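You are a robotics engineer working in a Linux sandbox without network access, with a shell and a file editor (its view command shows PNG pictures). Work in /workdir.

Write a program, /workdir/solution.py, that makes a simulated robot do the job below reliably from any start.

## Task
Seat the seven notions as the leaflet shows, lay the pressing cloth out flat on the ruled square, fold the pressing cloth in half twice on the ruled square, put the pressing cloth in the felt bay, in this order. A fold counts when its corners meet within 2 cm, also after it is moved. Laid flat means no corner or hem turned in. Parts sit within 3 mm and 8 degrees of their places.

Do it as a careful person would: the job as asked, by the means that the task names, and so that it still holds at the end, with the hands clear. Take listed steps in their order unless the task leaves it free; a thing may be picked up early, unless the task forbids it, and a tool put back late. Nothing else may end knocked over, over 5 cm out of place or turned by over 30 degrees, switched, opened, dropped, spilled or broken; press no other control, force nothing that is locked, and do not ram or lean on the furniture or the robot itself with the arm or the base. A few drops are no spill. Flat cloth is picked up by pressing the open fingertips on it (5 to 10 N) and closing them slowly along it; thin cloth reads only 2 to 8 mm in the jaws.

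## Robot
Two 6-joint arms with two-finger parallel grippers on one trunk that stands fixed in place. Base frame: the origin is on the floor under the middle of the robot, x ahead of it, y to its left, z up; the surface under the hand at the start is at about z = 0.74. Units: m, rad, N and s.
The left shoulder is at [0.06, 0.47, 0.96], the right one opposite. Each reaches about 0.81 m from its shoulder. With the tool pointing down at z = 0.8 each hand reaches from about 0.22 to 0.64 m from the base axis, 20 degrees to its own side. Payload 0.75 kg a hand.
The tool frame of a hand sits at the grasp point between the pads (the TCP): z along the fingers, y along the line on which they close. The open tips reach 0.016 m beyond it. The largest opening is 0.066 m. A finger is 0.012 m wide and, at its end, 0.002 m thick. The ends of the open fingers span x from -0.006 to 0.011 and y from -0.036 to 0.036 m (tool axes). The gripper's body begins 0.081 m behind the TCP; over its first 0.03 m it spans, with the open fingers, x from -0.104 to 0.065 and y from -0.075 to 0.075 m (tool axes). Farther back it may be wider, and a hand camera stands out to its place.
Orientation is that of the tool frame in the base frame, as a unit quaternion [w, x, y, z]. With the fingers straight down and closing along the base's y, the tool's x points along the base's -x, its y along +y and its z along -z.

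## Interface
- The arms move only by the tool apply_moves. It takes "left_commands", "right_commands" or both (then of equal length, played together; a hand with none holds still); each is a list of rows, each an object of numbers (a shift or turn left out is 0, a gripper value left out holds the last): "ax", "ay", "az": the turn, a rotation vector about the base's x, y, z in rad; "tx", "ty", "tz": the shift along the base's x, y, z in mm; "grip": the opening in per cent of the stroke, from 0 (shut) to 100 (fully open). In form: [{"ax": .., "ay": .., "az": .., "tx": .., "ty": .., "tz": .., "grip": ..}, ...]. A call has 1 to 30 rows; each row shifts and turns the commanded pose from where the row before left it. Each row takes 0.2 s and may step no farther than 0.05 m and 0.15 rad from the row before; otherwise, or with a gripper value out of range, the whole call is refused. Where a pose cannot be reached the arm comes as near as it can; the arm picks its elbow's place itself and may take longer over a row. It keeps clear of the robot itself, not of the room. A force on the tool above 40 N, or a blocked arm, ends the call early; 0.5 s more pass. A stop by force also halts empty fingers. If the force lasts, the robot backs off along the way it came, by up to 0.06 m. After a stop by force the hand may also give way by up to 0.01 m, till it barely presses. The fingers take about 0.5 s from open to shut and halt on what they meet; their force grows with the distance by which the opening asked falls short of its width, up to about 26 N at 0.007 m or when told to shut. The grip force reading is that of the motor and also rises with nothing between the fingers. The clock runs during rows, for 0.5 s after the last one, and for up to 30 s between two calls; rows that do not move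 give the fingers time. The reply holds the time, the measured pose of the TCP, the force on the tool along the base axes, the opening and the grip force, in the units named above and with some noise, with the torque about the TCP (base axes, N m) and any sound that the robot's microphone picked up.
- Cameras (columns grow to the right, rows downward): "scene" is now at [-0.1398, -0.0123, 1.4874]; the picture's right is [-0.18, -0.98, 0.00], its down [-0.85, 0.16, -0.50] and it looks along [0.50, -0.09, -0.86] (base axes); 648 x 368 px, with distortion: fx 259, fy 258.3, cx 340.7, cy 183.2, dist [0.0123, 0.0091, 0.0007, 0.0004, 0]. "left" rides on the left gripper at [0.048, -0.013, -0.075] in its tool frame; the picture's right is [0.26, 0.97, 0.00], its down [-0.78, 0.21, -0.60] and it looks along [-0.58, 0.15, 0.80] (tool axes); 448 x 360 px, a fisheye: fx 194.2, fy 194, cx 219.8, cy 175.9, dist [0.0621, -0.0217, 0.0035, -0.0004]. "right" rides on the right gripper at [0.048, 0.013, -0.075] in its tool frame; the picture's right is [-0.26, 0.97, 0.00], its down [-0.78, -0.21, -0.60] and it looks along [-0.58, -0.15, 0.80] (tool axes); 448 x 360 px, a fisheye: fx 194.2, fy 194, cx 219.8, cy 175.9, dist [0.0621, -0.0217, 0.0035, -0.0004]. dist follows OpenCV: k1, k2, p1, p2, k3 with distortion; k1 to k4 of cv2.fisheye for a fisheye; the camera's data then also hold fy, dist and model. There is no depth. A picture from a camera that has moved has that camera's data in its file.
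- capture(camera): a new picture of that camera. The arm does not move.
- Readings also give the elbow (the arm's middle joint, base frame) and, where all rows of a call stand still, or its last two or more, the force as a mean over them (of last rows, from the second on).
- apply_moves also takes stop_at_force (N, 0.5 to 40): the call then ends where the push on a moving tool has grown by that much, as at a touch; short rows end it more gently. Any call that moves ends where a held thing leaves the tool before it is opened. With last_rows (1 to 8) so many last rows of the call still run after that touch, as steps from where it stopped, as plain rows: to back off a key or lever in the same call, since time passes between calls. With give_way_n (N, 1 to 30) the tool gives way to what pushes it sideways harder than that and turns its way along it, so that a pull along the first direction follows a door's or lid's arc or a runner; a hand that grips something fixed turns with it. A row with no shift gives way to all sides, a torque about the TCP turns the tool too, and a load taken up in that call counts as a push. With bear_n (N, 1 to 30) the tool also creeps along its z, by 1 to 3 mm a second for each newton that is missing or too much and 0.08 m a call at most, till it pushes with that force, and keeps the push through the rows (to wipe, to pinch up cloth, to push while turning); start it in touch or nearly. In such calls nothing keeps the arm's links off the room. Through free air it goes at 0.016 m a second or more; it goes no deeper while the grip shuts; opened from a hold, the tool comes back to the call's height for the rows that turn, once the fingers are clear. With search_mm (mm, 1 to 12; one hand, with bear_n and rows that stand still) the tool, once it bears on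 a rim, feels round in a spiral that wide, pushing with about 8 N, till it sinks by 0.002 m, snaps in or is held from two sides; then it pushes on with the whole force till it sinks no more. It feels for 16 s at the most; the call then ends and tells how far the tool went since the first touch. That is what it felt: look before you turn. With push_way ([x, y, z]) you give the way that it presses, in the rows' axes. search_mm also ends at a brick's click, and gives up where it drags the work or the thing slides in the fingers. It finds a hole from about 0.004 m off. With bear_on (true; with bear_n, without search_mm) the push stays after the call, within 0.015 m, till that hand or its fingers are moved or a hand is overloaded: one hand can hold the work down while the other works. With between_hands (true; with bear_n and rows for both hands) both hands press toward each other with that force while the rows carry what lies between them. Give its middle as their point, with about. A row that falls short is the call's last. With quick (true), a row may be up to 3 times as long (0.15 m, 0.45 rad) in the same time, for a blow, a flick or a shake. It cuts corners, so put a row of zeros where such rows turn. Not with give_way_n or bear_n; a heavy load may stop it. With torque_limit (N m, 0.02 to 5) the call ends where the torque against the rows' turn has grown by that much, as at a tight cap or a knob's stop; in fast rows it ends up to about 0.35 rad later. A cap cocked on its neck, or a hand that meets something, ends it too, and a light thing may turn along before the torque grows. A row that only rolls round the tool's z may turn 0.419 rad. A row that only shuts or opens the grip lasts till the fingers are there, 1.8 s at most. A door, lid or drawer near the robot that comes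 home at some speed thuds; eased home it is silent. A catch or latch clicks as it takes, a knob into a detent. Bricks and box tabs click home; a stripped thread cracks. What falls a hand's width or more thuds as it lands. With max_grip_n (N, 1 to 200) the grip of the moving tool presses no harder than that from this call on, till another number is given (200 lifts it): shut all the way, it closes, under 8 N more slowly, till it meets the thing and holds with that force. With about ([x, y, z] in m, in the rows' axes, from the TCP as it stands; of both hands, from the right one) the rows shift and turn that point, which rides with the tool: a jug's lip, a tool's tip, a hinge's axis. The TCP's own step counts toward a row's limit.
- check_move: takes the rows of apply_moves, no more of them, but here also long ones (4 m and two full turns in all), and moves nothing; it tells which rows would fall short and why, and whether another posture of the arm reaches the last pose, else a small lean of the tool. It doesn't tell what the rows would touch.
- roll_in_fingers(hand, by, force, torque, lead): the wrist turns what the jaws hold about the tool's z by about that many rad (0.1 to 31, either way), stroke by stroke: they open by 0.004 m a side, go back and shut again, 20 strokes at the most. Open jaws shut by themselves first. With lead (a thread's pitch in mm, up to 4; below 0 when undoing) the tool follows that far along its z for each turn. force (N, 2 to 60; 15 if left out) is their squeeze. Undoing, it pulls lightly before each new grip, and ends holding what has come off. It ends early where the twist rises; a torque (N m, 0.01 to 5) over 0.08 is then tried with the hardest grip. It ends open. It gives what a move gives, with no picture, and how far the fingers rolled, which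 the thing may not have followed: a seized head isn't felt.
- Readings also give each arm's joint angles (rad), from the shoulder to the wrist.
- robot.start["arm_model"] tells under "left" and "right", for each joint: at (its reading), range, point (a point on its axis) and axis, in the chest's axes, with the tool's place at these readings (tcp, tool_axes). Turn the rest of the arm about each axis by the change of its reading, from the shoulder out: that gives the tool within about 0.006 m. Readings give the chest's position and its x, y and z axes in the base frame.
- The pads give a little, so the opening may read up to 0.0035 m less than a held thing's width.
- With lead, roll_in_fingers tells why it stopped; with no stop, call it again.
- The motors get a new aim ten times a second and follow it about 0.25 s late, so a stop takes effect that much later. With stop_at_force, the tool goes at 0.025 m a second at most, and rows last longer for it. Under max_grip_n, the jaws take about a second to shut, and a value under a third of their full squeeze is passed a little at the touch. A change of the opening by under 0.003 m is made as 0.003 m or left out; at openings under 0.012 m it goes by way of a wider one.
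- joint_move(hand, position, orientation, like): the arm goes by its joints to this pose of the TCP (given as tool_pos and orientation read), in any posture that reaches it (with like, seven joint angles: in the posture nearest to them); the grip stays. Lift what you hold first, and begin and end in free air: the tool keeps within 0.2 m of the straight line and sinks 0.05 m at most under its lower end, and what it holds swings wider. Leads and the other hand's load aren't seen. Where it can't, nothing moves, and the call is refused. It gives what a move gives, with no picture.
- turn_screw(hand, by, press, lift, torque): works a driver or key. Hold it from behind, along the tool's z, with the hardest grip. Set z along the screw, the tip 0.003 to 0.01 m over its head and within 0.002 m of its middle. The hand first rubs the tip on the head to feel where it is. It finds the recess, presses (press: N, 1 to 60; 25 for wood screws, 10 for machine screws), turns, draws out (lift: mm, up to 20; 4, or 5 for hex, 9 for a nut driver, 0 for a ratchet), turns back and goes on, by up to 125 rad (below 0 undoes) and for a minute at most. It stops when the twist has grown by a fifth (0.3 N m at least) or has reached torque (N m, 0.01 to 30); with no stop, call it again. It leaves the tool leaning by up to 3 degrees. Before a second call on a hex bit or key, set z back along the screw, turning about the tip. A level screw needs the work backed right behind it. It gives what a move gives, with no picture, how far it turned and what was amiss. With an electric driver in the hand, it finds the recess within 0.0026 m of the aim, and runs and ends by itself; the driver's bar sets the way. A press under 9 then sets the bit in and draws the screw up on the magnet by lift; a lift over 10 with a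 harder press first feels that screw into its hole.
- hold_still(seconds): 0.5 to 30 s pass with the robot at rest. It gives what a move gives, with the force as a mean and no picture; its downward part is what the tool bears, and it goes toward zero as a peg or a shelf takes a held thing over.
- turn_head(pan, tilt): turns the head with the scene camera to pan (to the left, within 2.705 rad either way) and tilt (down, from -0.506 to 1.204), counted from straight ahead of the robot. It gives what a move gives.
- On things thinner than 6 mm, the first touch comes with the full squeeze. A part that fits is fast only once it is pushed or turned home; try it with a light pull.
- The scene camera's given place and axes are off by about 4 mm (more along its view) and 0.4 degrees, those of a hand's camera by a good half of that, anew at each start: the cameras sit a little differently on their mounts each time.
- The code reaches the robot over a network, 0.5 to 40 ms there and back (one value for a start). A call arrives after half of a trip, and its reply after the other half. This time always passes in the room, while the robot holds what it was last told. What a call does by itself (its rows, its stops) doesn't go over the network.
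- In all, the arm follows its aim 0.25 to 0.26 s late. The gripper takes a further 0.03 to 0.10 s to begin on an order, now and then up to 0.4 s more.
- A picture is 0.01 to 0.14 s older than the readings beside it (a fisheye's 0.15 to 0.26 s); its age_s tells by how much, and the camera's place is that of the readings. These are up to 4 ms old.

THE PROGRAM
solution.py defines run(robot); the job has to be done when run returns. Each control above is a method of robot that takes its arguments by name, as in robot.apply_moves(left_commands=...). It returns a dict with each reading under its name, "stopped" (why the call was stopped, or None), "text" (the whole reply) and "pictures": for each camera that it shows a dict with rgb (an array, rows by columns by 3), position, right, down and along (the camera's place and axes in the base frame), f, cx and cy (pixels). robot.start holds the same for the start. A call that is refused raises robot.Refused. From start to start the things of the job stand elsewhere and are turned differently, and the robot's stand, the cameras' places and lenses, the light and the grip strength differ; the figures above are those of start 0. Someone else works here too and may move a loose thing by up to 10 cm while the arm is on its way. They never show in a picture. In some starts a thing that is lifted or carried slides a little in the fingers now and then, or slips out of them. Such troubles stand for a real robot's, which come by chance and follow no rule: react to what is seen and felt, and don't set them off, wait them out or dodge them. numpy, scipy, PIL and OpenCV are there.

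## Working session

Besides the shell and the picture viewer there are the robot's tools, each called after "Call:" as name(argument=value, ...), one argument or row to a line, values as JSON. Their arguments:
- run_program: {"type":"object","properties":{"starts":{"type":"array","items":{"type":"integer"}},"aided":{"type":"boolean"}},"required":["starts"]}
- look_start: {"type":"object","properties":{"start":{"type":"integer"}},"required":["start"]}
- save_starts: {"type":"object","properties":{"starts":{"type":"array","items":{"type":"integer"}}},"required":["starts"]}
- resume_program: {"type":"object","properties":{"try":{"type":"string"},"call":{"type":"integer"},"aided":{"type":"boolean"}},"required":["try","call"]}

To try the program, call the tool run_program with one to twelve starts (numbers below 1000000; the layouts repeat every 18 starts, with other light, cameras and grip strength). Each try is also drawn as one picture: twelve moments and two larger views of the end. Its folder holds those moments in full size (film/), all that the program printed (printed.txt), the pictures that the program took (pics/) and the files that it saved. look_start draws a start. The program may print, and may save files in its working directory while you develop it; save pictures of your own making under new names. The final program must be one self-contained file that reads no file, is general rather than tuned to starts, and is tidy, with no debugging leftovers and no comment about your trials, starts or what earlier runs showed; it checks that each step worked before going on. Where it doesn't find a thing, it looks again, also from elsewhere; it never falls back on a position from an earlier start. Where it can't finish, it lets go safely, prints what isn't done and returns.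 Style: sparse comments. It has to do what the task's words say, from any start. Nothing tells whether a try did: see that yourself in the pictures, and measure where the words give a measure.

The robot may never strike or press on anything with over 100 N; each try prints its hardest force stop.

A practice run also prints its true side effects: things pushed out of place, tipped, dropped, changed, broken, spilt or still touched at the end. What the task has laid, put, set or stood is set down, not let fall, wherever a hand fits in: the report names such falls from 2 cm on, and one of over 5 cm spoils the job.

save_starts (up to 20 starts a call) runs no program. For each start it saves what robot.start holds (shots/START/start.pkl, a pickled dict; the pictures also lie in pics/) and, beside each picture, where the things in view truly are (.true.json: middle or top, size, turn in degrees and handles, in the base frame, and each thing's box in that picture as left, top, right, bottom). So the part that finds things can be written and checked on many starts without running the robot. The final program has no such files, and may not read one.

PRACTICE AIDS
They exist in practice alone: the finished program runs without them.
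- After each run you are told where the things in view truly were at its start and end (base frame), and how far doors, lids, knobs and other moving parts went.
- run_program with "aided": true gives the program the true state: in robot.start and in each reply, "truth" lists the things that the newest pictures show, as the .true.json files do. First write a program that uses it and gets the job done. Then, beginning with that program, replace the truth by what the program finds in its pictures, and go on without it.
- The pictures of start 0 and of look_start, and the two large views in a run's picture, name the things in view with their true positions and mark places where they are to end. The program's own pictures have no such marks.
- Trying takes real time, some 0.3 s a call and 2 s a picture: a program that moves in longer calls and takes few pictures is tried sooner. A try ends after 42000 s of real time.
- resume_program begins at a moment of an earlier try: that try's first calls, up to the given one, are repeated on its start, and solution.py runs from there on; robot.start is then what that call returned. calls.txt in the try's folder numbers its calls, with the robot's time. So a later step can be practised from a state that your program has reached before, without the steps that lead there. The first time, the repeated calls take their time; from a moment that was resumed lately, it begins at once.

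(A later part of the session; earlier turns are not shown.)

View /workdir/view/a.png

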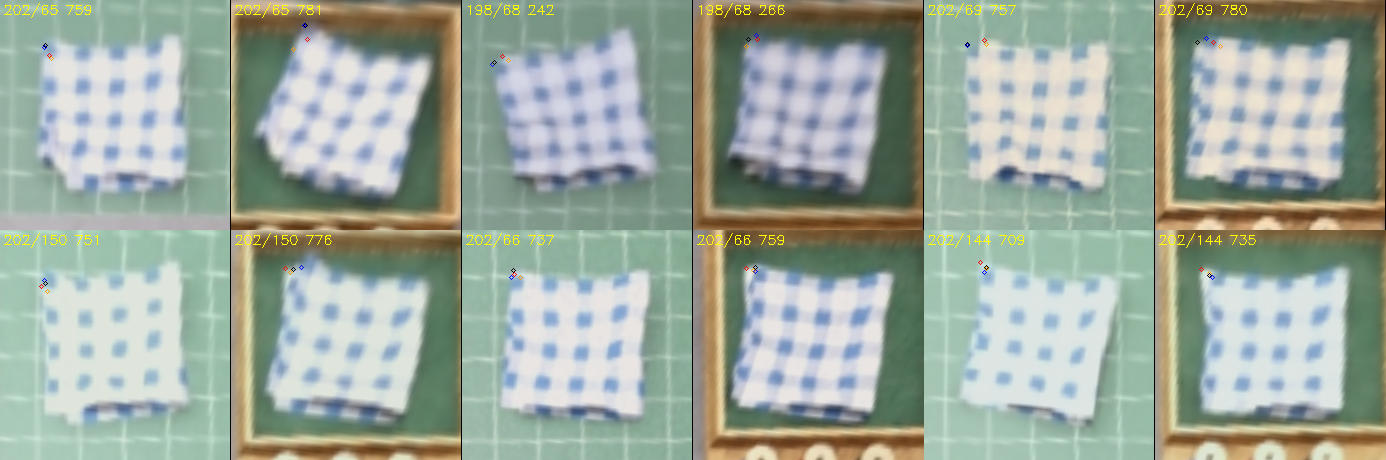

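```bash
cd /workdir && cat > t_swing.py <<'E'
from dev import *
import os
for r in sorted(glob.glob('runs/*_start*')):
    if int(r[5:8]) not in eval(sys.argv[1]): continue
    if 'stowed\n' not in open(r+'/log.txt').read(): continue
    L,S=pickle.load(open(r+'/log.pkl','rb')); d=[d for d in L if 'take_by_fold' in d['tag']][-1]; e=L[-1]
    off=np.array(d['mat'][0])-d['truth']['ruled square']['top']; hand=Pose(d['p'],d['R'])*Pose(*d['mount']).inverse()
    a,b=d['truth']['pressing cloth'],e['truth']['pressing cloth']
    ang=lambda t:round(np.degrees(bearing(np.mean(t['own_corners'],0)-t['centre']))-45)
    print(r[5:8],r[14:],'grip-centre',round(1e3*(hand([0,0,TIP])-off-a['centre'])[0]),'corner-grip',round(1e3*(np.mean(a['own_corners'],0)+off-hand([0,0,TIP]))[0]),'ang',ang(a),ang(b),'mid',(1e3*(np.array(b['centre'])-e['truth']['felt bay']['top'])).round()[:2],'corner',(1e3*(np.mean(b['own_corners'],0)-e['truth']['felt bay']['top'])).round()[:2],'dx',round(1e3*(b['centre'][0]-a['centre'][0])))
E
python3 t_swing.py 194,198,202
```

```text
194 54 grip-centre -17 corner-grip 101 ang -12 3 mid [-13.   5.] corner [54. 80.] dx 49
194 56 grip-centre -2 corner-grip 77 ang -4 -3 mid [-7.  9.] corner [67. 76.] dx 97
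194 57 grip-centre 15 corner-grip 39 ang 11 -1 mid [-4. -2.] corner [68. 67.] dx 54
194 58 grip-centre 17 corner-grip 42 ang 8 -3 mid [ 2. -4.] corner [76. 63.] dx 109
194 59 grip-centre -3 corner-grip 77 ang -4 0 mid [-9. -5.] corner [61. 64.] dx 46
194 60 grip-centre -5 corner-grip 79 ang -5 -3 mid [-4.  7.] corner [70. 74.] dx 55
194 61 grip-centre -2 corner-grip 77 ang -6 3 mid [ -9. -10.] corner [57. 64.] dx 59
194 63 grip-centre -5 corner-grip 82 ang -5 1 mid [-14.   3.] corner [55. 76.] dx 50
194 64 grip-centre 6 corner-grip 62 ang 3 -2 mid [ 0. -7.] corner [74. 63.] dx 53
198 57 grip-centre 16 corner-grip 44 ang 9 -9 mid [ 1. 20.] corner [83. 81.] dx 62
198 58 grip-centre 23 corner-grip 29 ang 14 -6 mid [-3. 21.] corner [75. 85.] dx 107
198 59 grip-centre -4 corner-grip 80 ang -3 -5 mid [10.  1.] corner [89. 66.] dx 71
198 61 grip-centre -2 corner-grip 72 ang 0 -7 mid [0. 9.] corner [79. 70.] dx 60
198 66 grip-centre 11 corner-grip 49 ang 7 -6 mid [-3. 19.] corner [75. 82.] dx 58
198 67 grip-centre 8 corner-grip 58 ang 2 -11 mid [-9. 21.] corner [70. 75.] dx 48
198 68 grip-centre 16 corner-grip 43 ang 10 -9 mid [6. 5.] corner [87. 65.] dx 69
198 70 grip-centre -5 corner-grip 82 ang -4 -10 mid [4. 7.] corner [88. 65.] dx 71
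198 74 grip-centre 7 corner-grip 60 ang 3 -5 mid [ 1. 13.] corner [78. 78.] dx 105
202 144 grip-centre -12 corner-grip 96 ang -10 -4 mid [-6.  9.] corner [70. 77.] dx 54
202 150 grip-centre 9 corner-grip 56 ang 5 -10 mid [5. 9.] corner [87. 66.] dx 68
202 151 grip-centre 1 corner-grip 74 ang -1 -4 mid [ 6. -5.] corner [83. 62.] dx 63
202 65 grip-centre 2 corner-grip 66 ang 2 -17 mid [ 11. -10.] corner [98. 36.] dx 155
202 66 grip-centre 0 corner-grip 75 ang -3 -8 mid [-2. 17.] corner [80. 78.] dx 60
202 69 grip-centre -3 corner-grip 79 ang -4 -5 mid [1. 3.] corner [79. 68.] dx 56
```

```bash
cd /workdir && cat > t_reg.py <<'E'
import re,glob,sys,numpy as np,pickle,itertools
np.set_printoptions(precision=2,suppress=True,linewidth=200)
A=[]
cur=open('src/h_fold.py').read(); key=cur[cur.index('    def landing'):cur.index('def second_fold')]
for f in sorted(glob.glob('runs/*_start*/log.txt')):
    if int(f[5:8])<160 or key not in open(f[:-7]+'solution.py').read(): continue
    t=open(f).read()
    for l in re.finditer(r'landing (\(.*\)) (\[.*\])\n(?:.*call.*\n)*\d+ second_fold True.*\n.*f2\n\s+(\[\[.*\]\])',t):
        tips,ends,TL=map(np.array,eval(l[1])); F=np.array(eval(l[3]))
        if np.abs(F-F.mean(0)).max()>25: continue
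        e=(F[2]+F[3]-F[0]-F[1])/2; ov=(302-(ends[1,0]-tips[1,0]))/2; ovl=(302-(ends[0,0]-tips[0,0]))/2
        far=(TL[0]+TL[1])/2; near=(TL[2]+TL[3])/2
        A.append([int(f[5:8]),int(f[14:-8]),e[0],e[1],ov,ovl,ends[0,0]-ends[1,0],ends[1,1]-tips[1,1],ends[0,1]-ends[1,1],tips[0,1]-tips[1,1],tips[1,0]-near[0],ends[1,0]+ov-4-far[0],tips[1,1]-near[1],ends[1,1]-far[1]])
A=np.array(A); print(len(A),sorted(set(A[:,0]))); names='run st ex ey ov ovl L dy wid tipw trueov farerr truedepth enddepth'.split()
print(dict(zip(names[2:],zip(A.mean(0)[2:].round(1).tolist(),A.std(0)[2:].round(1).tolist()))))
def reg(y,xs):
    X=np.c_[np.ones(len(A)),A[:,[names.index(x) for x in xs]]]; Y=A[:,names.index(y)]; c=np.linalg.lstsq(X,Y,rcond=None)[0]; print(y,xs,c,(Y-X@c).std(ddof=len(c)).round(1))
for xs in (['ov'],['L'],['ov','L'],['ov','ovl'],['ov','trueov','farerr']): reg('ex',xs)
for xs in (['dy'],['wid'],['tipw'],['wid','tipw'],['dy','wid','tipw'],['truedepth','enddepth']): reg('ey',xs)
E
python3 t_reg.py
```

```text
40 [np.float64(167.0), np.float64(177.0), np.float64(194.0), np.float64(198.0), np.float64(202.0)]
{'ex': (1.4, 7.0), 'ey': (3.2, 5.1), 'ov': (22.7, 4.5), 'ovl': (26.1, 4.3), 'L': (-13.7, 12.2), 'dy': (-0.8, 10.9), 'wid': (114.9, 4.3), 'tipw': (103.0, 4.8), 'trueov': (10.9, 44.7), 'farerr': (8.4, 45.7), 'truedepth': (11.0, 6.5), 'enddepth': (17.5, 6.9)}
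ex ['ov'] [24.58 -1.02] 5.5
ex ['L'] [-2.42 -0.28] 6.2
ex ['ov', 'L'] [23.44 -0.98 -0.02] 5.5
ex ['ov', 'ovl'] [27.89 -1.03 -0.12] 5.5
ex ['ov', 'trueov', 'farerr'] [12.06 -1.06  0.71  0.67] 3.5
ey ['dy'] [3.31 0.18] 4.9
ey ['wid'] [25.53 -0.19] 5.2
ey ['tipw'] [-25.51   0.28] 5.1
ey ['wid', 'tipw'] [ 4.32 -0.39  0.42] 4.9
ey ['dy', 'wid', 'tipw'] [ 2.6   0.11 -0.25  0.29] 4.9
ey ['truedepth', 'enddepth'] [ 8.83 -0.32 -0.13] 5.0
```

```bash
cd /workdir && cat > t_held.py <<'E'
from dev import *
import os
if not os.path.exists('held.pkl'):
    D=[]
    for r in sorted(glob.glob('runs/*_start*')):
        if int(r[5:8]) not in (167,177,194,198,202): continue
        t=open(r+'/log.txt').read()
        M=list(re.finditer(r'(\d+) landing (\(.*\)) (\[.*\])\n(?:.*call.*\n)*\d+ second_fold True.*\n.*f2\n\s+(\[\[.*\]\])',t))
        if not M: continue
        V=views(r[5:]); l=M[-1]; tips,ends,TL=map(np.array,eval(l[2])); F=np.array(eval(l[4]))
        if np.abs(F-F.mean(0)).max()>25: continue
        H=[v for v in V if v.tag=='held page' and 0<v.call-int(l[1])<4]
        if H: D.append((r[5:8]+'/'+r[14:],H[0],tips,ends,TL,F))
    pickle.dump(D,open('held.pkl','wb'))
D=pickle.load(open('held.pkl','rb')); ims=[]
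for r,v,tips,ends,TL,F in D[-24:]:
    tip=(v.pose*v.mount.inverse())([0,0,TIP]); plan=Plan(tip[0]+np.array([-0.05,0.03]),tip[1]+np.array([-0.035,0.045]),0.0004,TABLE+0.008)
    im=np.ascontiguousarray(np.clip(plan.draw(v)*0.9,0,255).astype(np.uint8))
    C=np.array(v.truth['pressing cloth']['own_corners'])+v.mat.p-v.truth['ruled square']['top']
    for k,c in enumerate(plan.index(np.r_[C[2:],[tip]])): cv2.circle(im,tuple(int(x) for x in c.round()),3,[(0,0,255),(255,0,0),(255,255,0)][k],1)
    ov=(302-(ends[1,0]-tips[1,0]))/2; e=(F[2]+F[3]-F[0]-F[1])/2
    ims.append(label(np.ascontiguousarray(im[::-1,::-1]),f'{r} {e[0]+ov:.0f} {e[1]:.0f}'))
print(len(D)); show('a',montage(ims,8,1.0))
E
python3 t_held.py
```

```text
40
```

View /workdir/view/a.png

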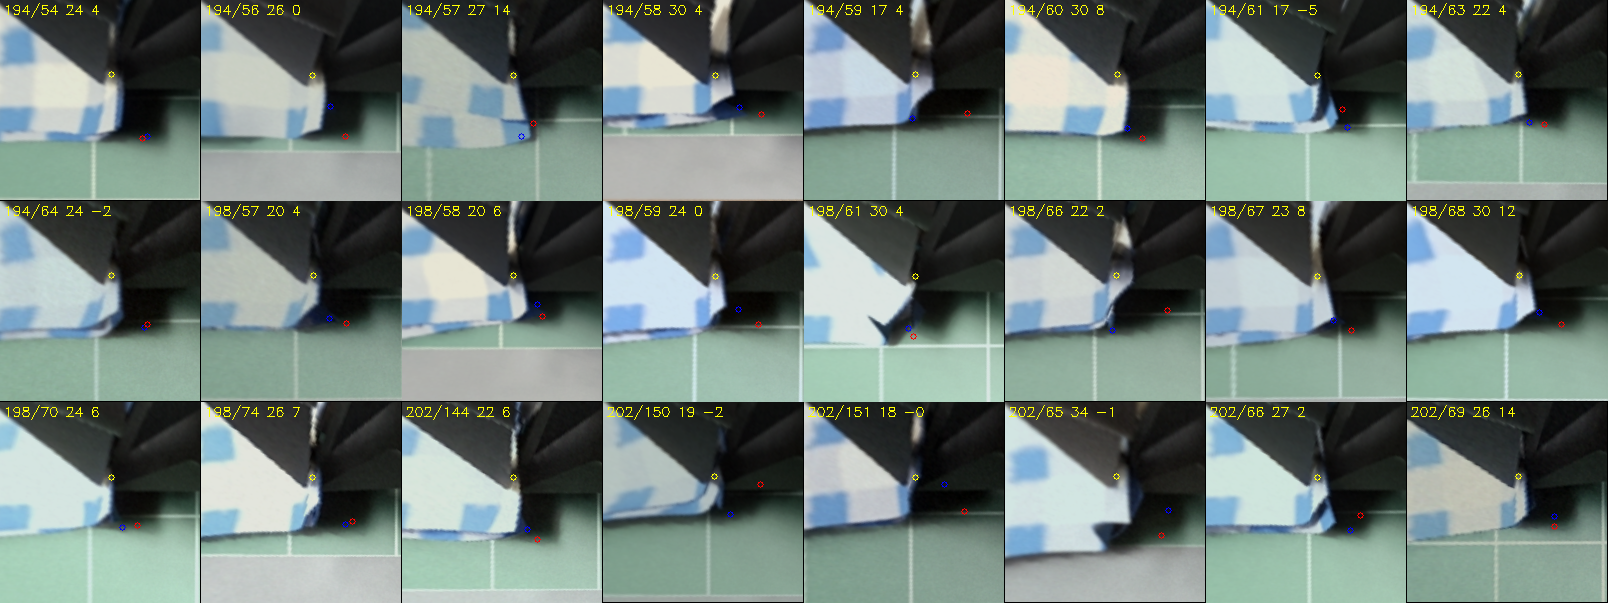

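```bash
cd /workdir && cat > t_held2.py <<'E'
from dev import *
D=pickle.load(open('held.pkl','rb')); A=[]
for r,v,tips,ends,TL,F in D:
    tip=at_height((v.pose*v.mount.inverse())([0,0,TIP]),TABLE); c=ClothMap(v,v.mat,0.001,0.008); ahead=np.array([1.,0,0]); way=np.array([0,1.,0])
    H=[c.hem_near(tip-0.035*ahead+d*way,ahead,0.009) for d in (0.016,0.024,0.034)]; m=[np.nan if h is None else 1e3*(tip-h)[0] for h in H]
    ov=(302-(ends[1,0]-tips[1,0]))/2; e=(F[2]+F[3]-F[0]-F[1])/2
    A.append([int(r[:3]),int(r[4:]),e[0]+ov,*m,ov,TL[1,0]-TL[0,0],TL[2,0]-TL[3,0]])
A=np.array(A); print(A[np.isnan(A).any(1)]); A=A[~np.isnan(A).any(1)]
for xs in ([3],[4],[5],[3,6],[4,6],[4,6,7],[4,6,7,8]):
    X=np.c_[np.ones(len(A)),A[:,xs]]; c=np.linalg.lstsq(X,A[:,2],rcond=None)[0]; print(xs,c,(A[:,2]-X@c).std(ddof=len(c)))
print(A.mean(0),A.std(0)); X=np.c_[np.ones(len(A)),A[:,[4]]]; c=np.linalg.lstsq(X,A[:,2],rcond=None)[0]; R=A[:,2]-X@c; print(np.c_[A,R][abs(R)>4.5].round())
E
python3 t_held2.py
```

```text
[[167.      45.      24.5         nan  24.7419  24.7419  25.5      0.      -1.    ]
 [177.      38.      22.          nan      nan      nan  29.       5.       4.    ]
 [177.      41.      21.          nan      nan      nan  16.5      2.       5.    ]
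 [177.      43.      26.5     25.0454      nan      nan  18.      -8.      -3.    ]
 [194.      56.      25.5         nan      nan      nan  23.       1.      13.    ]
 [194.      58.      29.5         nan      nan      nan  15.      -9.       2.    ]
 [194.      59.      17.          nan      nan      nan  25.       1.      -2.    ]
 [198.      58.      20.      20.5543  21.0543      nan  23.       0.       5.    ]
 [198.      61.      30.5         nan  27.9633  27.9633  32.5      1.       3.    ]
 [202.     150.      19.          nan      nan      nan  13.5     -6.     -12.    ]
 [202.     151.      18.5     19.6788  20.6788      nan  22.       2.      11.    ]
 [202.      65.      33.5         nan      nan      nan  30.       7.      10.    ]]
[3] [10.0623  0.6063] 5.421196693154563
[4] [8.6698 0.6594] 5.35724594562382
[5] [8.0521 0.6733] 5.268841488348654
[3, 6] [13.1742  1.2474 -0.7972] 4.857216659992369
[4, 6] [13.6071  1.1427 -0.7202] 4.856821715166821
[4, 6, 7] [16.0313  1.0565 -0.7521 -0.1416] 4.9237301742583455
[4, 6, 7, 8] [20.4098  0.6456 -0.5796 -0.4452  0.4838] 4.461279900179299
[186.0714  59.3571  24.2321  23.3703  23.6025  24.0311  22.6964  -2.3571   1.4286] [13.4853 18.8873  5.4371  2.486   2.5881  2.8893  3.7137  4.2946  5.2197]
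[[167.  49.  12.  19.  19.  19.  24.   2.  -5.  -8.]
 [167.  50.  16.  28.  28.  29.  26.   0.   1. -12.]
 [167.  53.  27.  19.  18.  17.  17.   9.   6.   6.]
 [177.  44.  41.  24.  25.  26.  20.  -6.  16.  16.]
 [177.  46.  31.  24.  24.  26.  23.  -5.  -1.   6.]
 [177.  49.  16.  20.  20.  20.  22.   0.   2.  -5.]
 [194.  60.  30.  24.  24.  23.  26.   1.   4.   5.]
 [194.  61.  17.  23.  22.  21.  28.  -9.  -7.  -6.]
 [198.  68.  30.  23.  23.  24.  20.  -2.   5.   6.]]
```

```bash
cd /workdir && cat > cl.py <<'E'
from dev import *
# cl.py RUNS cols : close looks at corners
ims=[]; px=190
for r in sys.argv[1].split(','):
    t=open(f'runs/{r}/log.txt').read()
    for v in views(r):
        if 'close_look' not in v.tag: continue
        m=re.search(rf'\n{v.call} close_look \((\[.*?\]), (\S+), (\S+)\)',t); c=v.mat(np.r_[eval(m[1]),0]/1e3); c=c+0.022*unit(v.mat.p-c)
        plan=Plan(c[0]+np.array([-0.05,0.05]),c[1]+np.array([-0.05,0.05]),0.1/px,TABLE+0.002)
        im=np.ascontiguousarray(np.clip(plan.draw(v)*0.9,0,255).astype(np.uint8))
        C=np.array(v.truth['pressing cloth']['own_corners'])+v.mat.p-v.truth['ruled square']['top']; z=C[np.argmin(length(C-c))][2]-TABLE
        for k,c in enumerate(plan.index(C)): cv2.circle(im,tuple(int(x) for x in c.round()),3,(255,0,0),1)
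        ims.append(label(np.ascontiguousarray(im[::-1,::-1]),f'{r[9:]} {v.call} {m[2]} {m[3]} z{1e3*z:.0f}'))
show('a',montage(ims,int(sys.argv[2]),1.0))
E
python3 cl.py 202_start145,194_start55,197_start68,198_start71,198_start61,194_start63,197_start61 8
```

```text
(no output)
```

View /workdir/view/a.png

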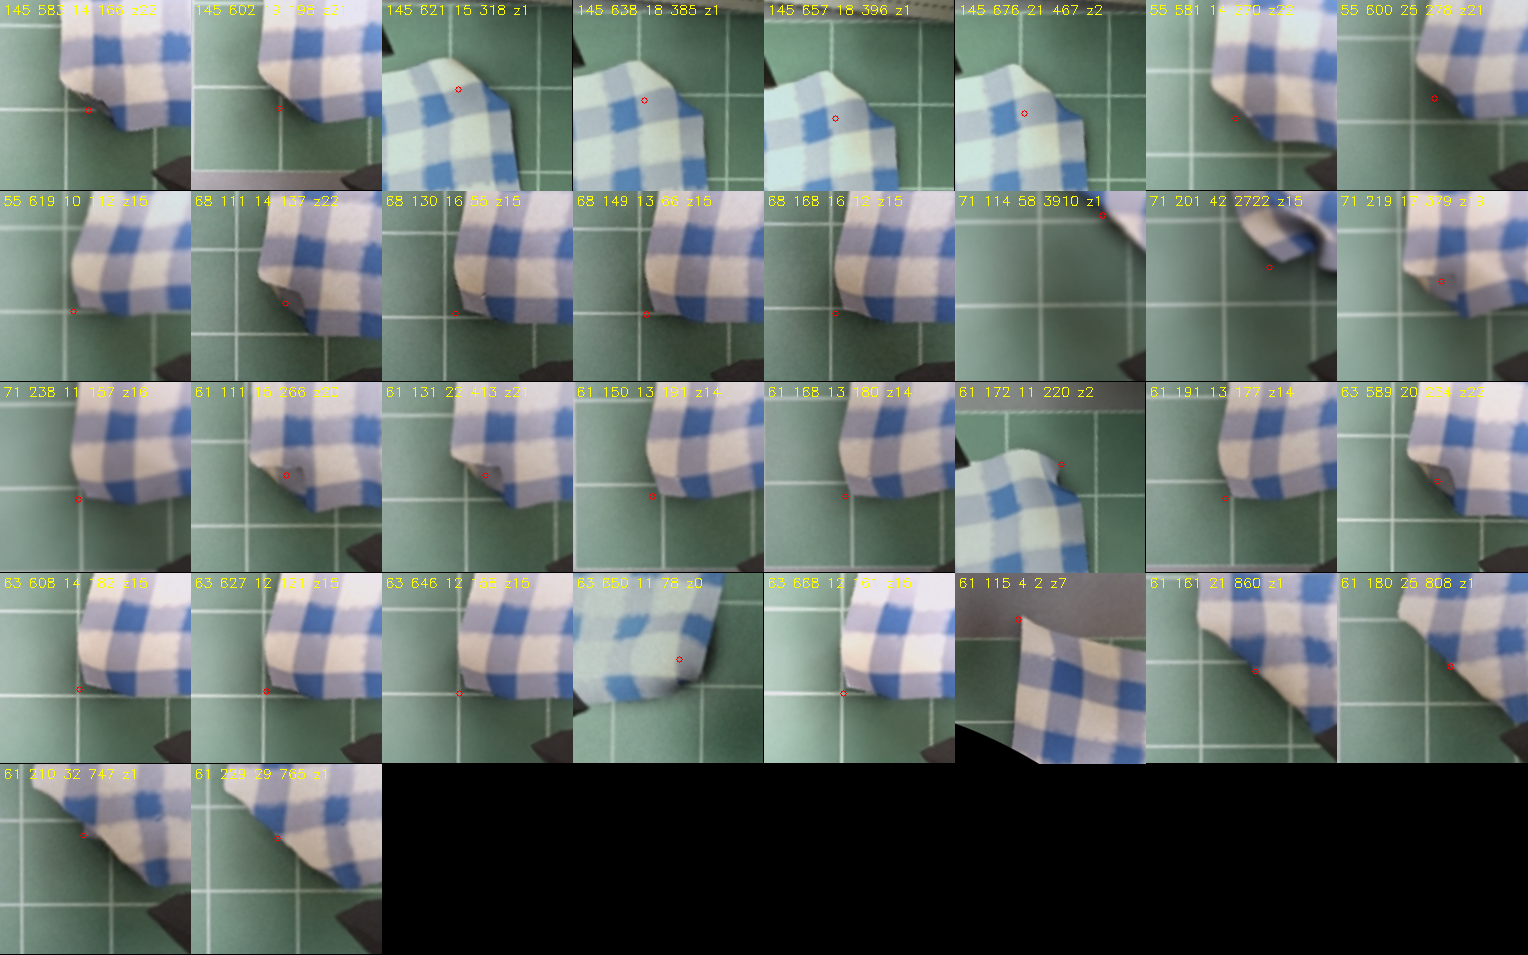

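```bash
cd /workdir && wc -l src/*.py && cat src/h_fold.py src/i_job.py
```

```text
   270 src/a_geometry.py
   295 src/b_robot.py
   144 src/c_mat.py
   213 src/d_cloth_sight.py
   126 src/e_tray_sight.py
   147 src/f_notion_sight.py
   396 src/f_notions.py
   452 src/g_cloth.py
   310 src/h_fold.py
   107 src/i_job.py
  2460 total
TWO_LAYERS = 0.0005


def apart(poses, width=0.0):
    a, b = poses.values()
    return min(clearance(a, width, hand_solids(b)), clearance(b, width, hand_solids(a)))


class Crease:
    """Pinches up both ends of the middle line, lets the halves hang together and lays them down trailing."""

    WIDTH = 0.035
    DROP = 0.138

    def __init__(self, rig, left, right):
        self.rig = rig
        self.along = unit(at_height(right - left, 0))
        self.ahead = np.cross(UP, self.along)
        self.ends = {rig.left: at_height(left, TABLE), rig.right: at_height(right, TABLE)}
        self.finish = (rig.mat([max(0.285 - rig.mat.p[0], -0.125), 0, 0]) - (left + right) / 2) @ self.ahead
        self.start = (rig.mat([0.155, 0, 0]) - (left + right) / 2) @ self.ahead
        for least in np.arange(0.1, 0.7, 0.03):
            self.poses = {arm: self.astride(arm, least) for arm in rig.arms}
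            if apart(self.poses, OPENING) > 0.02:
                break

    def astride(self, arm, least):
        inward = arm.side * self.along
        poses = [touching(self.ends[arm] + 0.016 * inward, bearing(inward), lean) for lean in np.arange(least, 0.72, 0.03)]
        return next((pose for pose in poses if arm.reaches(pose, REACH)), poses[-1])

    def at(self, x, z, back=0.0):
        poses = {}
        for arm, pose in self.poses.items():
            tip = pose([0, 0, TIP]) + self.ahead * x + UP * z - arm.side * self.along * 0.002
            yaw, lean = yaw_and_lean(pose.R)
            for more in np.arange(0, 0.5, 0.02):
                R = tool_axes(yaw, lean + (more * heading(arm.outward(tip)) + back * self.ahead)[:2])
                poses[arm] = Pose(tip - R @ [0, 0, TIP], R)
                if arm.reaches(poses[arm]):
                    break
        return poses

    def carry(self, *stations):
        poses = [self.at(*station) for station in stations]
        return self.rig.move({arm: [station[arm] for station in poses] for arm in self.poses}, 0.012)

    def take(self):
        gather(self.rig, self.poses, self.WIDTH, 6.0)
        return self.carry((0, 0.03)) and all(map(holds_cloth, self.poses))

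    def lay(self):
        rig, drop = self.rig, self.DROP
        if not self.carry((0, drop + 0.02), (self.start, drop + 0.025, 0.38)):
            return False
        rig.pause(1.0)
        path = [(0.0, drop + 0.007), (0.4, drop - 0.011), (0.55, drop - 0.027), (0.71, 0.6 * drop), (0.86, 0.33 * drop),
                (0.96, 0.018), (1.0, 0.012)]
        done = self.carry(*[(self.start + (self.finish - self.start) * t, z, np.interp(t, [0.5, 1], [0.38, 0.2])) for t, z in path])
        rig.let_go(rig.arms, 0.03, 5)
        rig.move({arm: [arm.pose.shifted(UP * z - self.ahead * 0.012) for z in (0.04, 0.1)] for arm in rig.arms}, 0.015)
        return done


def first_fold(rig, whole):
    corners = whole.sheet()
    crease = Crease(rig, (corners[0].p + corners[3].p) / 2, (corners[1].p + corners[2].p) / 2)
    hover(rig, crease.poses)
    ends = []
    for arm, guess in crease.ends.items():
        close, inward = close_map(rig, arm), arm.side * crease.along
        cloth = close if close.view.sure and close.hem_near(guess, inward) is not None else whole
        hem = cloth.hem_near(guess, inward)
        if hem is None:
            return False
        ends.append(cloth.band_edge(hem, inward, whole.blue_side(crease.ahead)))
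    crease = Crease(rig, *ends)
    rig.folded_side = -crease.ahead
    return crease.take() and crease.lay()


def turn_strip(rig, cloth):
    """Turns the once folded cloth a quarter turn under two fingertips, so that its fold lies on the left."""
    corners = cloth.sheet()
    goal = rig.mat([max(0.412 - rig.mat.p[0], -0.015), 0.04 + rig.cloth_y, 0])
    centre = middle_of(corners)
    angle = wrap(bearing(rig.mat.R[:, 0]) - bearing(corners[0].p + corners[3].p - corners[1].p - corners[2].p))
    paths = {}
    for arm, corner, middle in zip(rig.arms, corners, (0.6, 0.2)):
        spot = at_height(corner.p + np.array([0.04, 0.035]) @ corner.hems[::-arm.side], TABLE)
        paths[arm] = [fingertip(arm, centre + (goal - centre) * min(1, 1.6 * t)
                                + turn(UP * angle * t) @ (spot - centre) * (1 + 0.02 * min(1, 4 * t)),
                                arm.outward(spot) + angle * (t - middle)) for t in np.linspace(0, 1, 28)]
    rig.folded_side = rig.mat.R[:, 1]
    return draw_along(rig, paths)


def pinch_edge(rig, spots, bite, shut, lean, load, thickness):
    """Closes on hems from outside while the finger on the cloth stays put, which keeps the layers together.

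    spots gives each hand its point on the hem, the direction into the cloth and its yaw. The hand tilts by the
    thickness of the layers, so that the outer finger skims the mat, and less if that finger sticks.
    """
    def at(arm, width):
        p, inward, yaw = spots[arm]
        p = at_height(p, TABLE + thickness / 2) + inward * (bite + 0.004 * (1 - width / OPENING) - width / 2)
        tilt = turn(np.cross(inward, UP) * thickness / max(width, 0.02))
        return Pose(p - tilt @ p, tilt) * touching(p, yaw, lean)

    poses = {arm: at(arm, OPENING) for arm in spots}
    hover(rig, poses)
    for arm in spots:
        look_on_mat(rig, arm)
    if not press(rig, poses, dict.fromkeys(spots, OPENING), load):
        return False
    for _ in range(4):
        width = max(arm.width for arm in spots)
        widths = np.linspace(width, shut, int(abs(width - shut) / 0.004) + 2)[1:]
        if rig.play({arm: [at(arm, width) for width in widths] for arm in spots}, dict.fromkeys(spots, widths), load, stop_at_force=20):
            return True
        thickness -= 0.001
    return False


def look_down(rig, p, ahead, height=0.001):
    """The cloth round p as the right camera shows it from above."""
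    rig.make_way(rig.right)
    spot = at_height(p, TABLE + 0.06) - ahead * np.clip(p[0] - 0.46, 0, 0.06)
    hover(rig, {rig.right: fingertip(rig.right, spot, bearing(ahead))})
    return close_map(rig, rig.right, height)


def loose_corner(rig, p, inward, height=0.001):
    """Where the corners on the strip's right side lie, seen from close by; inward runs along the strip."""
    ahead = inward * np.sign(inward @ rig.mat.R[:, 0])
    cloth, left = look_down(rig, p, ahead, height), np.cross(UP, ahead)
    for way, along in ((left, 0.025 * inward), (inward, 0.016 * left)):
        hem = cloth.hem_near(p + along, way, 0.011)
        p = p if hem is None else hem - along
    return at_height(p, TABLE)


class SideGrip:
    """Hands that point in from their own sides and take cloth by its faces, with one finger under it."""

    LEANS = {"left": 1.0, "right": 1.08}
    SHUT_LEAN = 0.82

    def __init__(self, rig, arms, ahead):
        self.rig, self.ahead = rig, ahead
        self.inward = {arm: arm.side * np.cross(ahead, UP) for arm in arms}

    def leaning(self, arm, tip, lean, width=0.0, page=0.0, swing=0.0):
        """The pose with the lower fingertip at tip, rolled over by the angle page and swung ahead."""
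        R = turn(UP * arm.side * swing) @ tool_axes(bearing(self.ahead) + arm.side * page, lean * self.inward[arm][:2])
        return Pose(tip + R[:, 1] * np.sign(R[2, 1]) * width / 2 - R @ [0, 0, TIP], R)

    def under(self, edges, depth, z, width=OPENING):
        return {arm: self.leaning(arm, edges[arm] + depth * way + UP * z,
                                  np.interp(width, [0.01, OPENING], [self.SHUT_LEAN, self.LEANS[arm.name]]), width)
                for arm, way in self.inward.items()}

    def scoop(self, edges, entry):
        rig, widths = self.rig, np.linspace(OPENING, 0, 15)[1:]
        rig.move(self.under(edges, -0.016, 0.009), 0.02)
        rig.settle(self.under(edges, -0.01, entry[0][1] + 0.0005), 0.001)
        for depth, z in entry:
            rig.move(self.under(edges, depth, z), 0.003)
        rig.settle(self.under(edges, depth, z), 0.003)
        poses = [self.under(edges, depth, z + (OPENING - width) * 0.1, width) for width in widths]
        rig.play({arm: [pose[arm] for pose in poses] for arm in edges}, dict.fromkeys(edges, widths))
        rig.grip(dict.fromkeys(edges, 0.0))

    def give_up(self):
        self.rig.let_go(self.inward, 0.016, 2)
        self.rig.move({arm: [arm.pose.shifted(UP * z - way * out) for out, z in ((0.035, 0.004), (0.04, 0.07))]
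                       for arm, way in self.inward.items()}, 0.008)


class Page(SideGrip):
    """Takes the near end of the strip from both sides and turns it onto the far end."""

    FROM_END = 0.017
    ENTRY = [(0.003, 0.003), (0.009, 0.003), (0.009, 0.008), (0.018, 0.0035)]
    ARCH = 0.024

    def raise_end(self, near):
        """Arches the end, which then stays clear of the mat."""
        rig = self.rig
        spots = {arm: (near[arm] + 0.014 * way, self.ahead, bearing(way)) for arm, way in self.inward.items()}
        pinch_edge(rig, spots, 0.057, self.ARCH, 0.55, 4.0, TWO_LAYERS)
        rig.move({arm: arm.pose.shifted(UP * 0.004) for arm in rig.arms}, 0.004)
        rig.let_go(rig.arms, self.ARCH + 0.02, 2)
        lift(rig, *rig.arms)

    def take(self, near):
        edges = {arm: p + (0.014 + self.FROM_END) * self.ahead for arm, p in near.items()}
        hover(self.rig, self.under(edges, -0.02, 0))
        for arm, way in self.inward.items():
            tip = close_map(self.rig, arm).outermost(edges[arm] - self.FROM_END * self.ahead, unit(2 * self.ahead + way), 0.04)
            if tip is None:
                return False
            edges[arm] = at_height(tip - 0.003 * way, TABLE) + self.FROM_END * self.ahead
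        self.scoop(edges, self.ENTRY)
        return True

    def is_held(self):
        """Whether the left hand has the fold and the right one two flat layers, neither fewer nor a bunch."""
        return 0.0016 < self.rig.left.width < 0.012 and 0.0016 < self.rig.right.width < 0.004

    def landing(self, before, near, far):
        """Draws the strip taut, which tells where it is held, and gives the points at which the fingertips must land."""
        rig, ahead = self.rig, self.ahead
        pulled, ends = {}, {}
        for arm, way in self.inward.items():
            tip = at_height(tip_of(arm), TABLE + 0.009)
            pulled[arm] = self.leaning(arm, tip - ahead * min((tip - near[arm]) @ ahead - 0.008, tip[0] - 0.27), self.SHUT_LEAN)
        rig.move(pulled, 0.004)
        rig.pause()
        after = ClothMap(rig.scene(), rig.mat, free=rig.free)
        for arm, way in self.inward.items():
            tip, shift = at_height(tip_of(arm), TABLE), after.shift_since(before, far[arm] + 0.03 * (way - ahead))
            hem = after.hem_near(tip + 0.06 * ahead - 0.015 * way, way)
            depth = 0.015 if hem is None else np.clip((tip - hem) @ way - 0.004, 0.01, 0.02)
            overhang = np.clip(CLOTH - 0.002 - (far[arm] + shift - tip) @ ahead, 0.008, 0.035)
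            ends[arm] = far[arm] + shift + depth * way - ahead * (overhang - 0.004)
        return ends

    def arc(self, arm, end, swing, roll):
        start, pages = at_height(tip_of(arm), TABLE) + 0.002 * self.inward[arm], np.linspace(0, np.pi, 50)[1:]
        return [self.leaning(arm, start + (end - start) * t + UP * (0.012 * (1 - t) + 0.088 * np.sin(page)),
                             self.SHUT_LEAN + 0.13 * t + 0.3 * np.sin(page), 0, roll * page / np.pi, swing * t ** 2)
                for page, t in zip(pages, (1 - np.cos(pages)) / 2)]

    def turn_onto(self, ends):
        rig, paths, releases = self.rig, {}, {}
        widths = np.linspace(0, 0.016, 4)[1:]
        excess = length(ends[rig.left] - ends[rig.right]) - length(tip_of(rig.left) - tip_of(rig.right)) + 0.004
        for arm, share, height in zip(rig.arms, (0.85, 0.15), (0.018, 0.013)):
            end = ends[arm] + share * max(excess, 0) * self.inward[arm] + UP * height
            swing = next((swing for swing in np.arange(0, 0.8, 0.05)
                          if arm.reaches(self.leaning(arm, end, 0.95, 0, np.pi, swing), REACH)), 0.8)
            q = arm.q
            for pose in self.arc(arm, end, swing, np.pi)[::4]:
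                q = arm.solve(pose, q)
            roll = np.pi - max(0, abs(q[-1]) + 0.12 - arm.limits[-1, 1])
            paths[arm] = self.arc(arm, end, swing, roll)
            releases[arm] = [self.leaning(arm, end, 0.95, width, roll, swing) for width in widths]
        done = rig.play(paths) and all(map(holds_cloth, rig.arms))
        rig.settle({arm: path[-1] for arm, path in paths.items()}, 0.002, 2)
        rig.play(releases, dict.fromkeys(rig.arms, widths))
        rig.let_go(rig.arms, widths[-1], 1)
        rig.move({arm: [path[-1].shifted(shift) for shift in (0.03 * back + UP * 0.003, 0.04 * back + UP * 0.08)]
                  for arm, path in releases.items() for back in [-unit(at_height(arm.pose.R[:, 2], 0))]}, 0.008)
        rig.play({arm: [arm.true(arm.q * [1, 1, 1, 1, 1, 1 - t]) for t in np.linspace(0, 0.8, 18)] for arm in rig.arms})
        return done


def second_fold(rig, cloth):
    corners = cloth.sheet()
    ahead, too_near = lengthwise(corners), 0.262 - min(corner.p[0] for corner in corners)
    if too_near > 0.014:
        return slide_folded(rig, middle_of(corners) + 0.04 * ahead, middle_of(corners) + (0.05 + too_near) * ahead)
    page = Page(rig, rig.arms, ahead)
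    far = {rig.left: at_height(corners[3].p, TABLE), rig.right: loose_corner(rig, corners[2].p, -ahead)}
    near = {rig.left: at_height(corners[0].p, TABLE), rig.right: loose_corner(rig, corners[1].p, ahead)}
    page.raise_end(near)
    if not page.take(near):
        return False
    ends = page.landing(cloth, near, far)
    if page.is_held():
        rig.folded_side = -ahead
        return page.turn_onto(ends)
    page.give_up()
    return False


def draw_taut(rig, cloth):
    """Holds the folded cloth at its closed corner, strokes the layers toward the loose one and presses that down."""
    def at(arm, p, z=0.004):
        R = tool_axes(0.0, [0.15, -0.55 * arm.side])
        return Pose(at_height(p, TABLE + z) - R @ [0, 0, TIP], R)

    def stroke(distances, z, loads):
        return rig.play({rig.right: [at(rig.right, loose - d * way, z) for d in distances]}, loads=loads)

    closed, loose = (corner.p for corner in cloth.sheet()[::2])
    way = unit(loose - closed)
    starts = {rig.left: at(rig.left, closed + 0.03 * way), rig.right: at(rig.right, loose - 0.06 * way)}
    hover(rig, starts, 0.0)
    if (all(press(rig, {arm: starts[arm]}, {arm: 0.0}, load) for arm, load in zip(rig.arms, (7.0, 2.0)))
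            and stroke(np.arange(0.056, 0.034, -0.004), 0.004, 2.0) and stroke(np.arange(0.034, 0.004, -0.003), 0.007, 0.0)):
        stroke([0.004] * 4, 0.004, [1.0, 3.0, 4.0, 4.0])
    lift(rig, *rig.arms)


def slide_folded(rig, start, end, angle=0.0):
    """Slides folded cloth under the right hand's open fingers and then turns it."""
    def at(p, yaw):
        poses = [touching(at_height(p, TABLE + 0.002), yaw, lean) for lean in np.arange(0, 0.75, 0.01)]
        return next((pose for pose in poses if arm.reaches(pose, REACH - 0.008)), poses[-1])

    arm = rig.right
    yaw, end = arm.outward(start), at_height(end, TABLE + 0.002)
    path = [at(p, yaw) for p in np.linspace(start, end, int(length(end - start) / 0.007) + 2)]
    path += [touching(end, yaw + angle * t, 0) for t in np.linspace(0, 1, int(abs(angle) / 0.08) + 1)[1:]]
    hover(rig, {arm: path[0]})
    done = press(rig, {arm: path[0]}, {arm: OPENING}) and rig.play({arm: path}, loads=6.0)
    lift(rig, arm)
    return done
WHOLE, STRIP, TURNED_STRIP, QUARTER = (1, 1), (1, 0.5), (0.5, 1), (0.5, 0.5)


def lies_as(cloth, shape, leeway=1):
    """Whether the cloth is a rectangle with these parts of its width across and along the ruled square."""
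    corners = cloth.sheet()
    return (corners is not None and abs(cloth.area / (np.prod(shape) * CLOTH ** 2) - 0.99) < 0.13 * leeway
            and np.abs(sides_of(corners) - CLOTH * np.array(shape * 2)).max() < 0.035 * leeway)


def reshape(rig, cloth, step, before, after):
    """The cloth once the step has given it its new shape; None if it has lost the old one instead."""
    for _ in range(5):
        if cloth is None or not lies_as(cloth, before):
            break
        if not step(rig, cloth):
            put_down(rig)
        cloth = survey(rig)
        if lies_as(cloth, after):
            return cloth
    return None


def spread_and_fold(rig):
    cloth = smooth(rig) if hang_and_lay(rig) else None
    cloth = reshape(rig, cloth, first_fold, WHOLE, STRIP)
    cloth = reshape(rig, cloth, turn_strip, STRIP, TURNED_STRIP)
    return reshape(rig, cloth, second_fold, TURNED_STRIP, QUARTER)


def take_by_fold(rig, cloth):
    """Takes all four layers at the middle of the fold, which lies on the right."""
    arm, corners = rig.right, cloth.sheet()
    grip = SideGrip(rig, [arm], lengthwise(corners))
    edge, left = at_height(0.47 * corners[1].p + 0.53 * corners[2].p, TABLE), grip.inward[arm]
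    hover(rig, grip.under({arm: edge}, -0.02, 0))
    seen = close_map(rig, arm, 0.006).outermost(edge - 0.025 * grip.ahead, left, 0.02)
    if seen is None or abs((seen - edge) @ left) > 0.016:
        return False
    grip.scoop({arm: edge + left * ((seen - edge) @ left)}, [(0.006, 0.002), (0.012, 0.002), (0.019, 0.003)])
    if arm.width < 0.002:
        grip.give_up()
        return False
    return True


def lay_in_bay(rig):
    """Draws the cloth by its fold over the wall of the bay, so that the loose corners trail and stay flat."""
    def at(y, z, width=0.0):
        return grip.leaning(arm, rig.tray(BAY + [0, y, z]), 0.76, width)

    arm, left = rig.right, rig.tray.R[:, 1]
    grip, widths = SideGrip(rig, [arm], rig.tray.R[:, 0]), np.linspace(0, 0.016, 4)[1:]
    rig.move({arm: [arm.pose.shifted(UP * 0.025 - 0.01 * left), at(0.19, 0.06), at(0.08, 0.06), at(0, 0.05), at(-0.05, 0.035),
                    at(-0.045, 0.009)]}, 0.009)
    rig.play({arm: [at(-0.045, 0.009, width) for width in widths]}, {arm: widths})
    rig.let_go([arm], widths[-1], 1)
    rig.move({arm: [arm.pose.shifted(UP * 0.015 - 0.02 * left), arm.pose.shifted(UP * 0.08 - 0.06 * left)]}, 0.008)


def lies_in_bay(rig):
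    checks = find_checks(survey(rig).view, rig.mat)
    return checks is not None and (np.abs(rig.tray.local(checks) - BAY)[:, :2] < BAY_SIZE / 2).all()


def stow(rig, cloth, notions):
    draw_taut(rig, cloth)
    for _ in range(6):
        cloth = survey(rig)
        if not lies_as(cloth, QUARTER, 2):
            break
        corners = cloth.sheet()
        fold = bearing(rig.folded_side) + wrap(bearing(lengthwise(corners)) - bearing(rig.folded_side), np.pi / 2)
        angle = wrap(bearing(-rig.tray.R[:, 1]) - fold)
        goal = rig.mat([min(0.425 - rig.mat.p[0], 0.02), rig.cloth_y + 0.035, 0])
        if abs(angle) > 0.3 or length(middle_of(corners) - goal) > 0.035:
            slide_folded(rig, middle_of(corners), goal, angle + np.clip(angle / 2, -0.3, 0.3))
            rig.folded_side = -rig.tray.R[:, 1]
            continue
        find_tray(rig, notions)
        if take_by_fold(rig, cloth):
            lay_in_bay(rig)
            if lies_in_bay(rig):
                return True
    return False


def run(robot):
    rig, left_to_do = Rig(robot), "seating the notions, folding the cloth and stowing it"
    try:
        rig.park(*rig.arms)
        calibrate_scene(rig)
        for arm in rig.arms[::-1]:
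            rig.make_way(arm)
            calibrate_arm(rig, arm)
        notions = seat_notions(rig)
        left_to_do = "folding the cloth and stowing it"
        make_room(rig, notions)
        for _ in range(12):
            cloth = spread_and_fold(rig)
            if cloth is not None and stow(rig, cloth, notions):
                return
        raise Failed("no attempt left the cloth folded in the bay")
    except (Failed, robot.Refused) as trouble:
        put_down(rig)
        rig.park(*rig.arms)
        print(f"Not done: {left_to_do} ({trouble}).")
```

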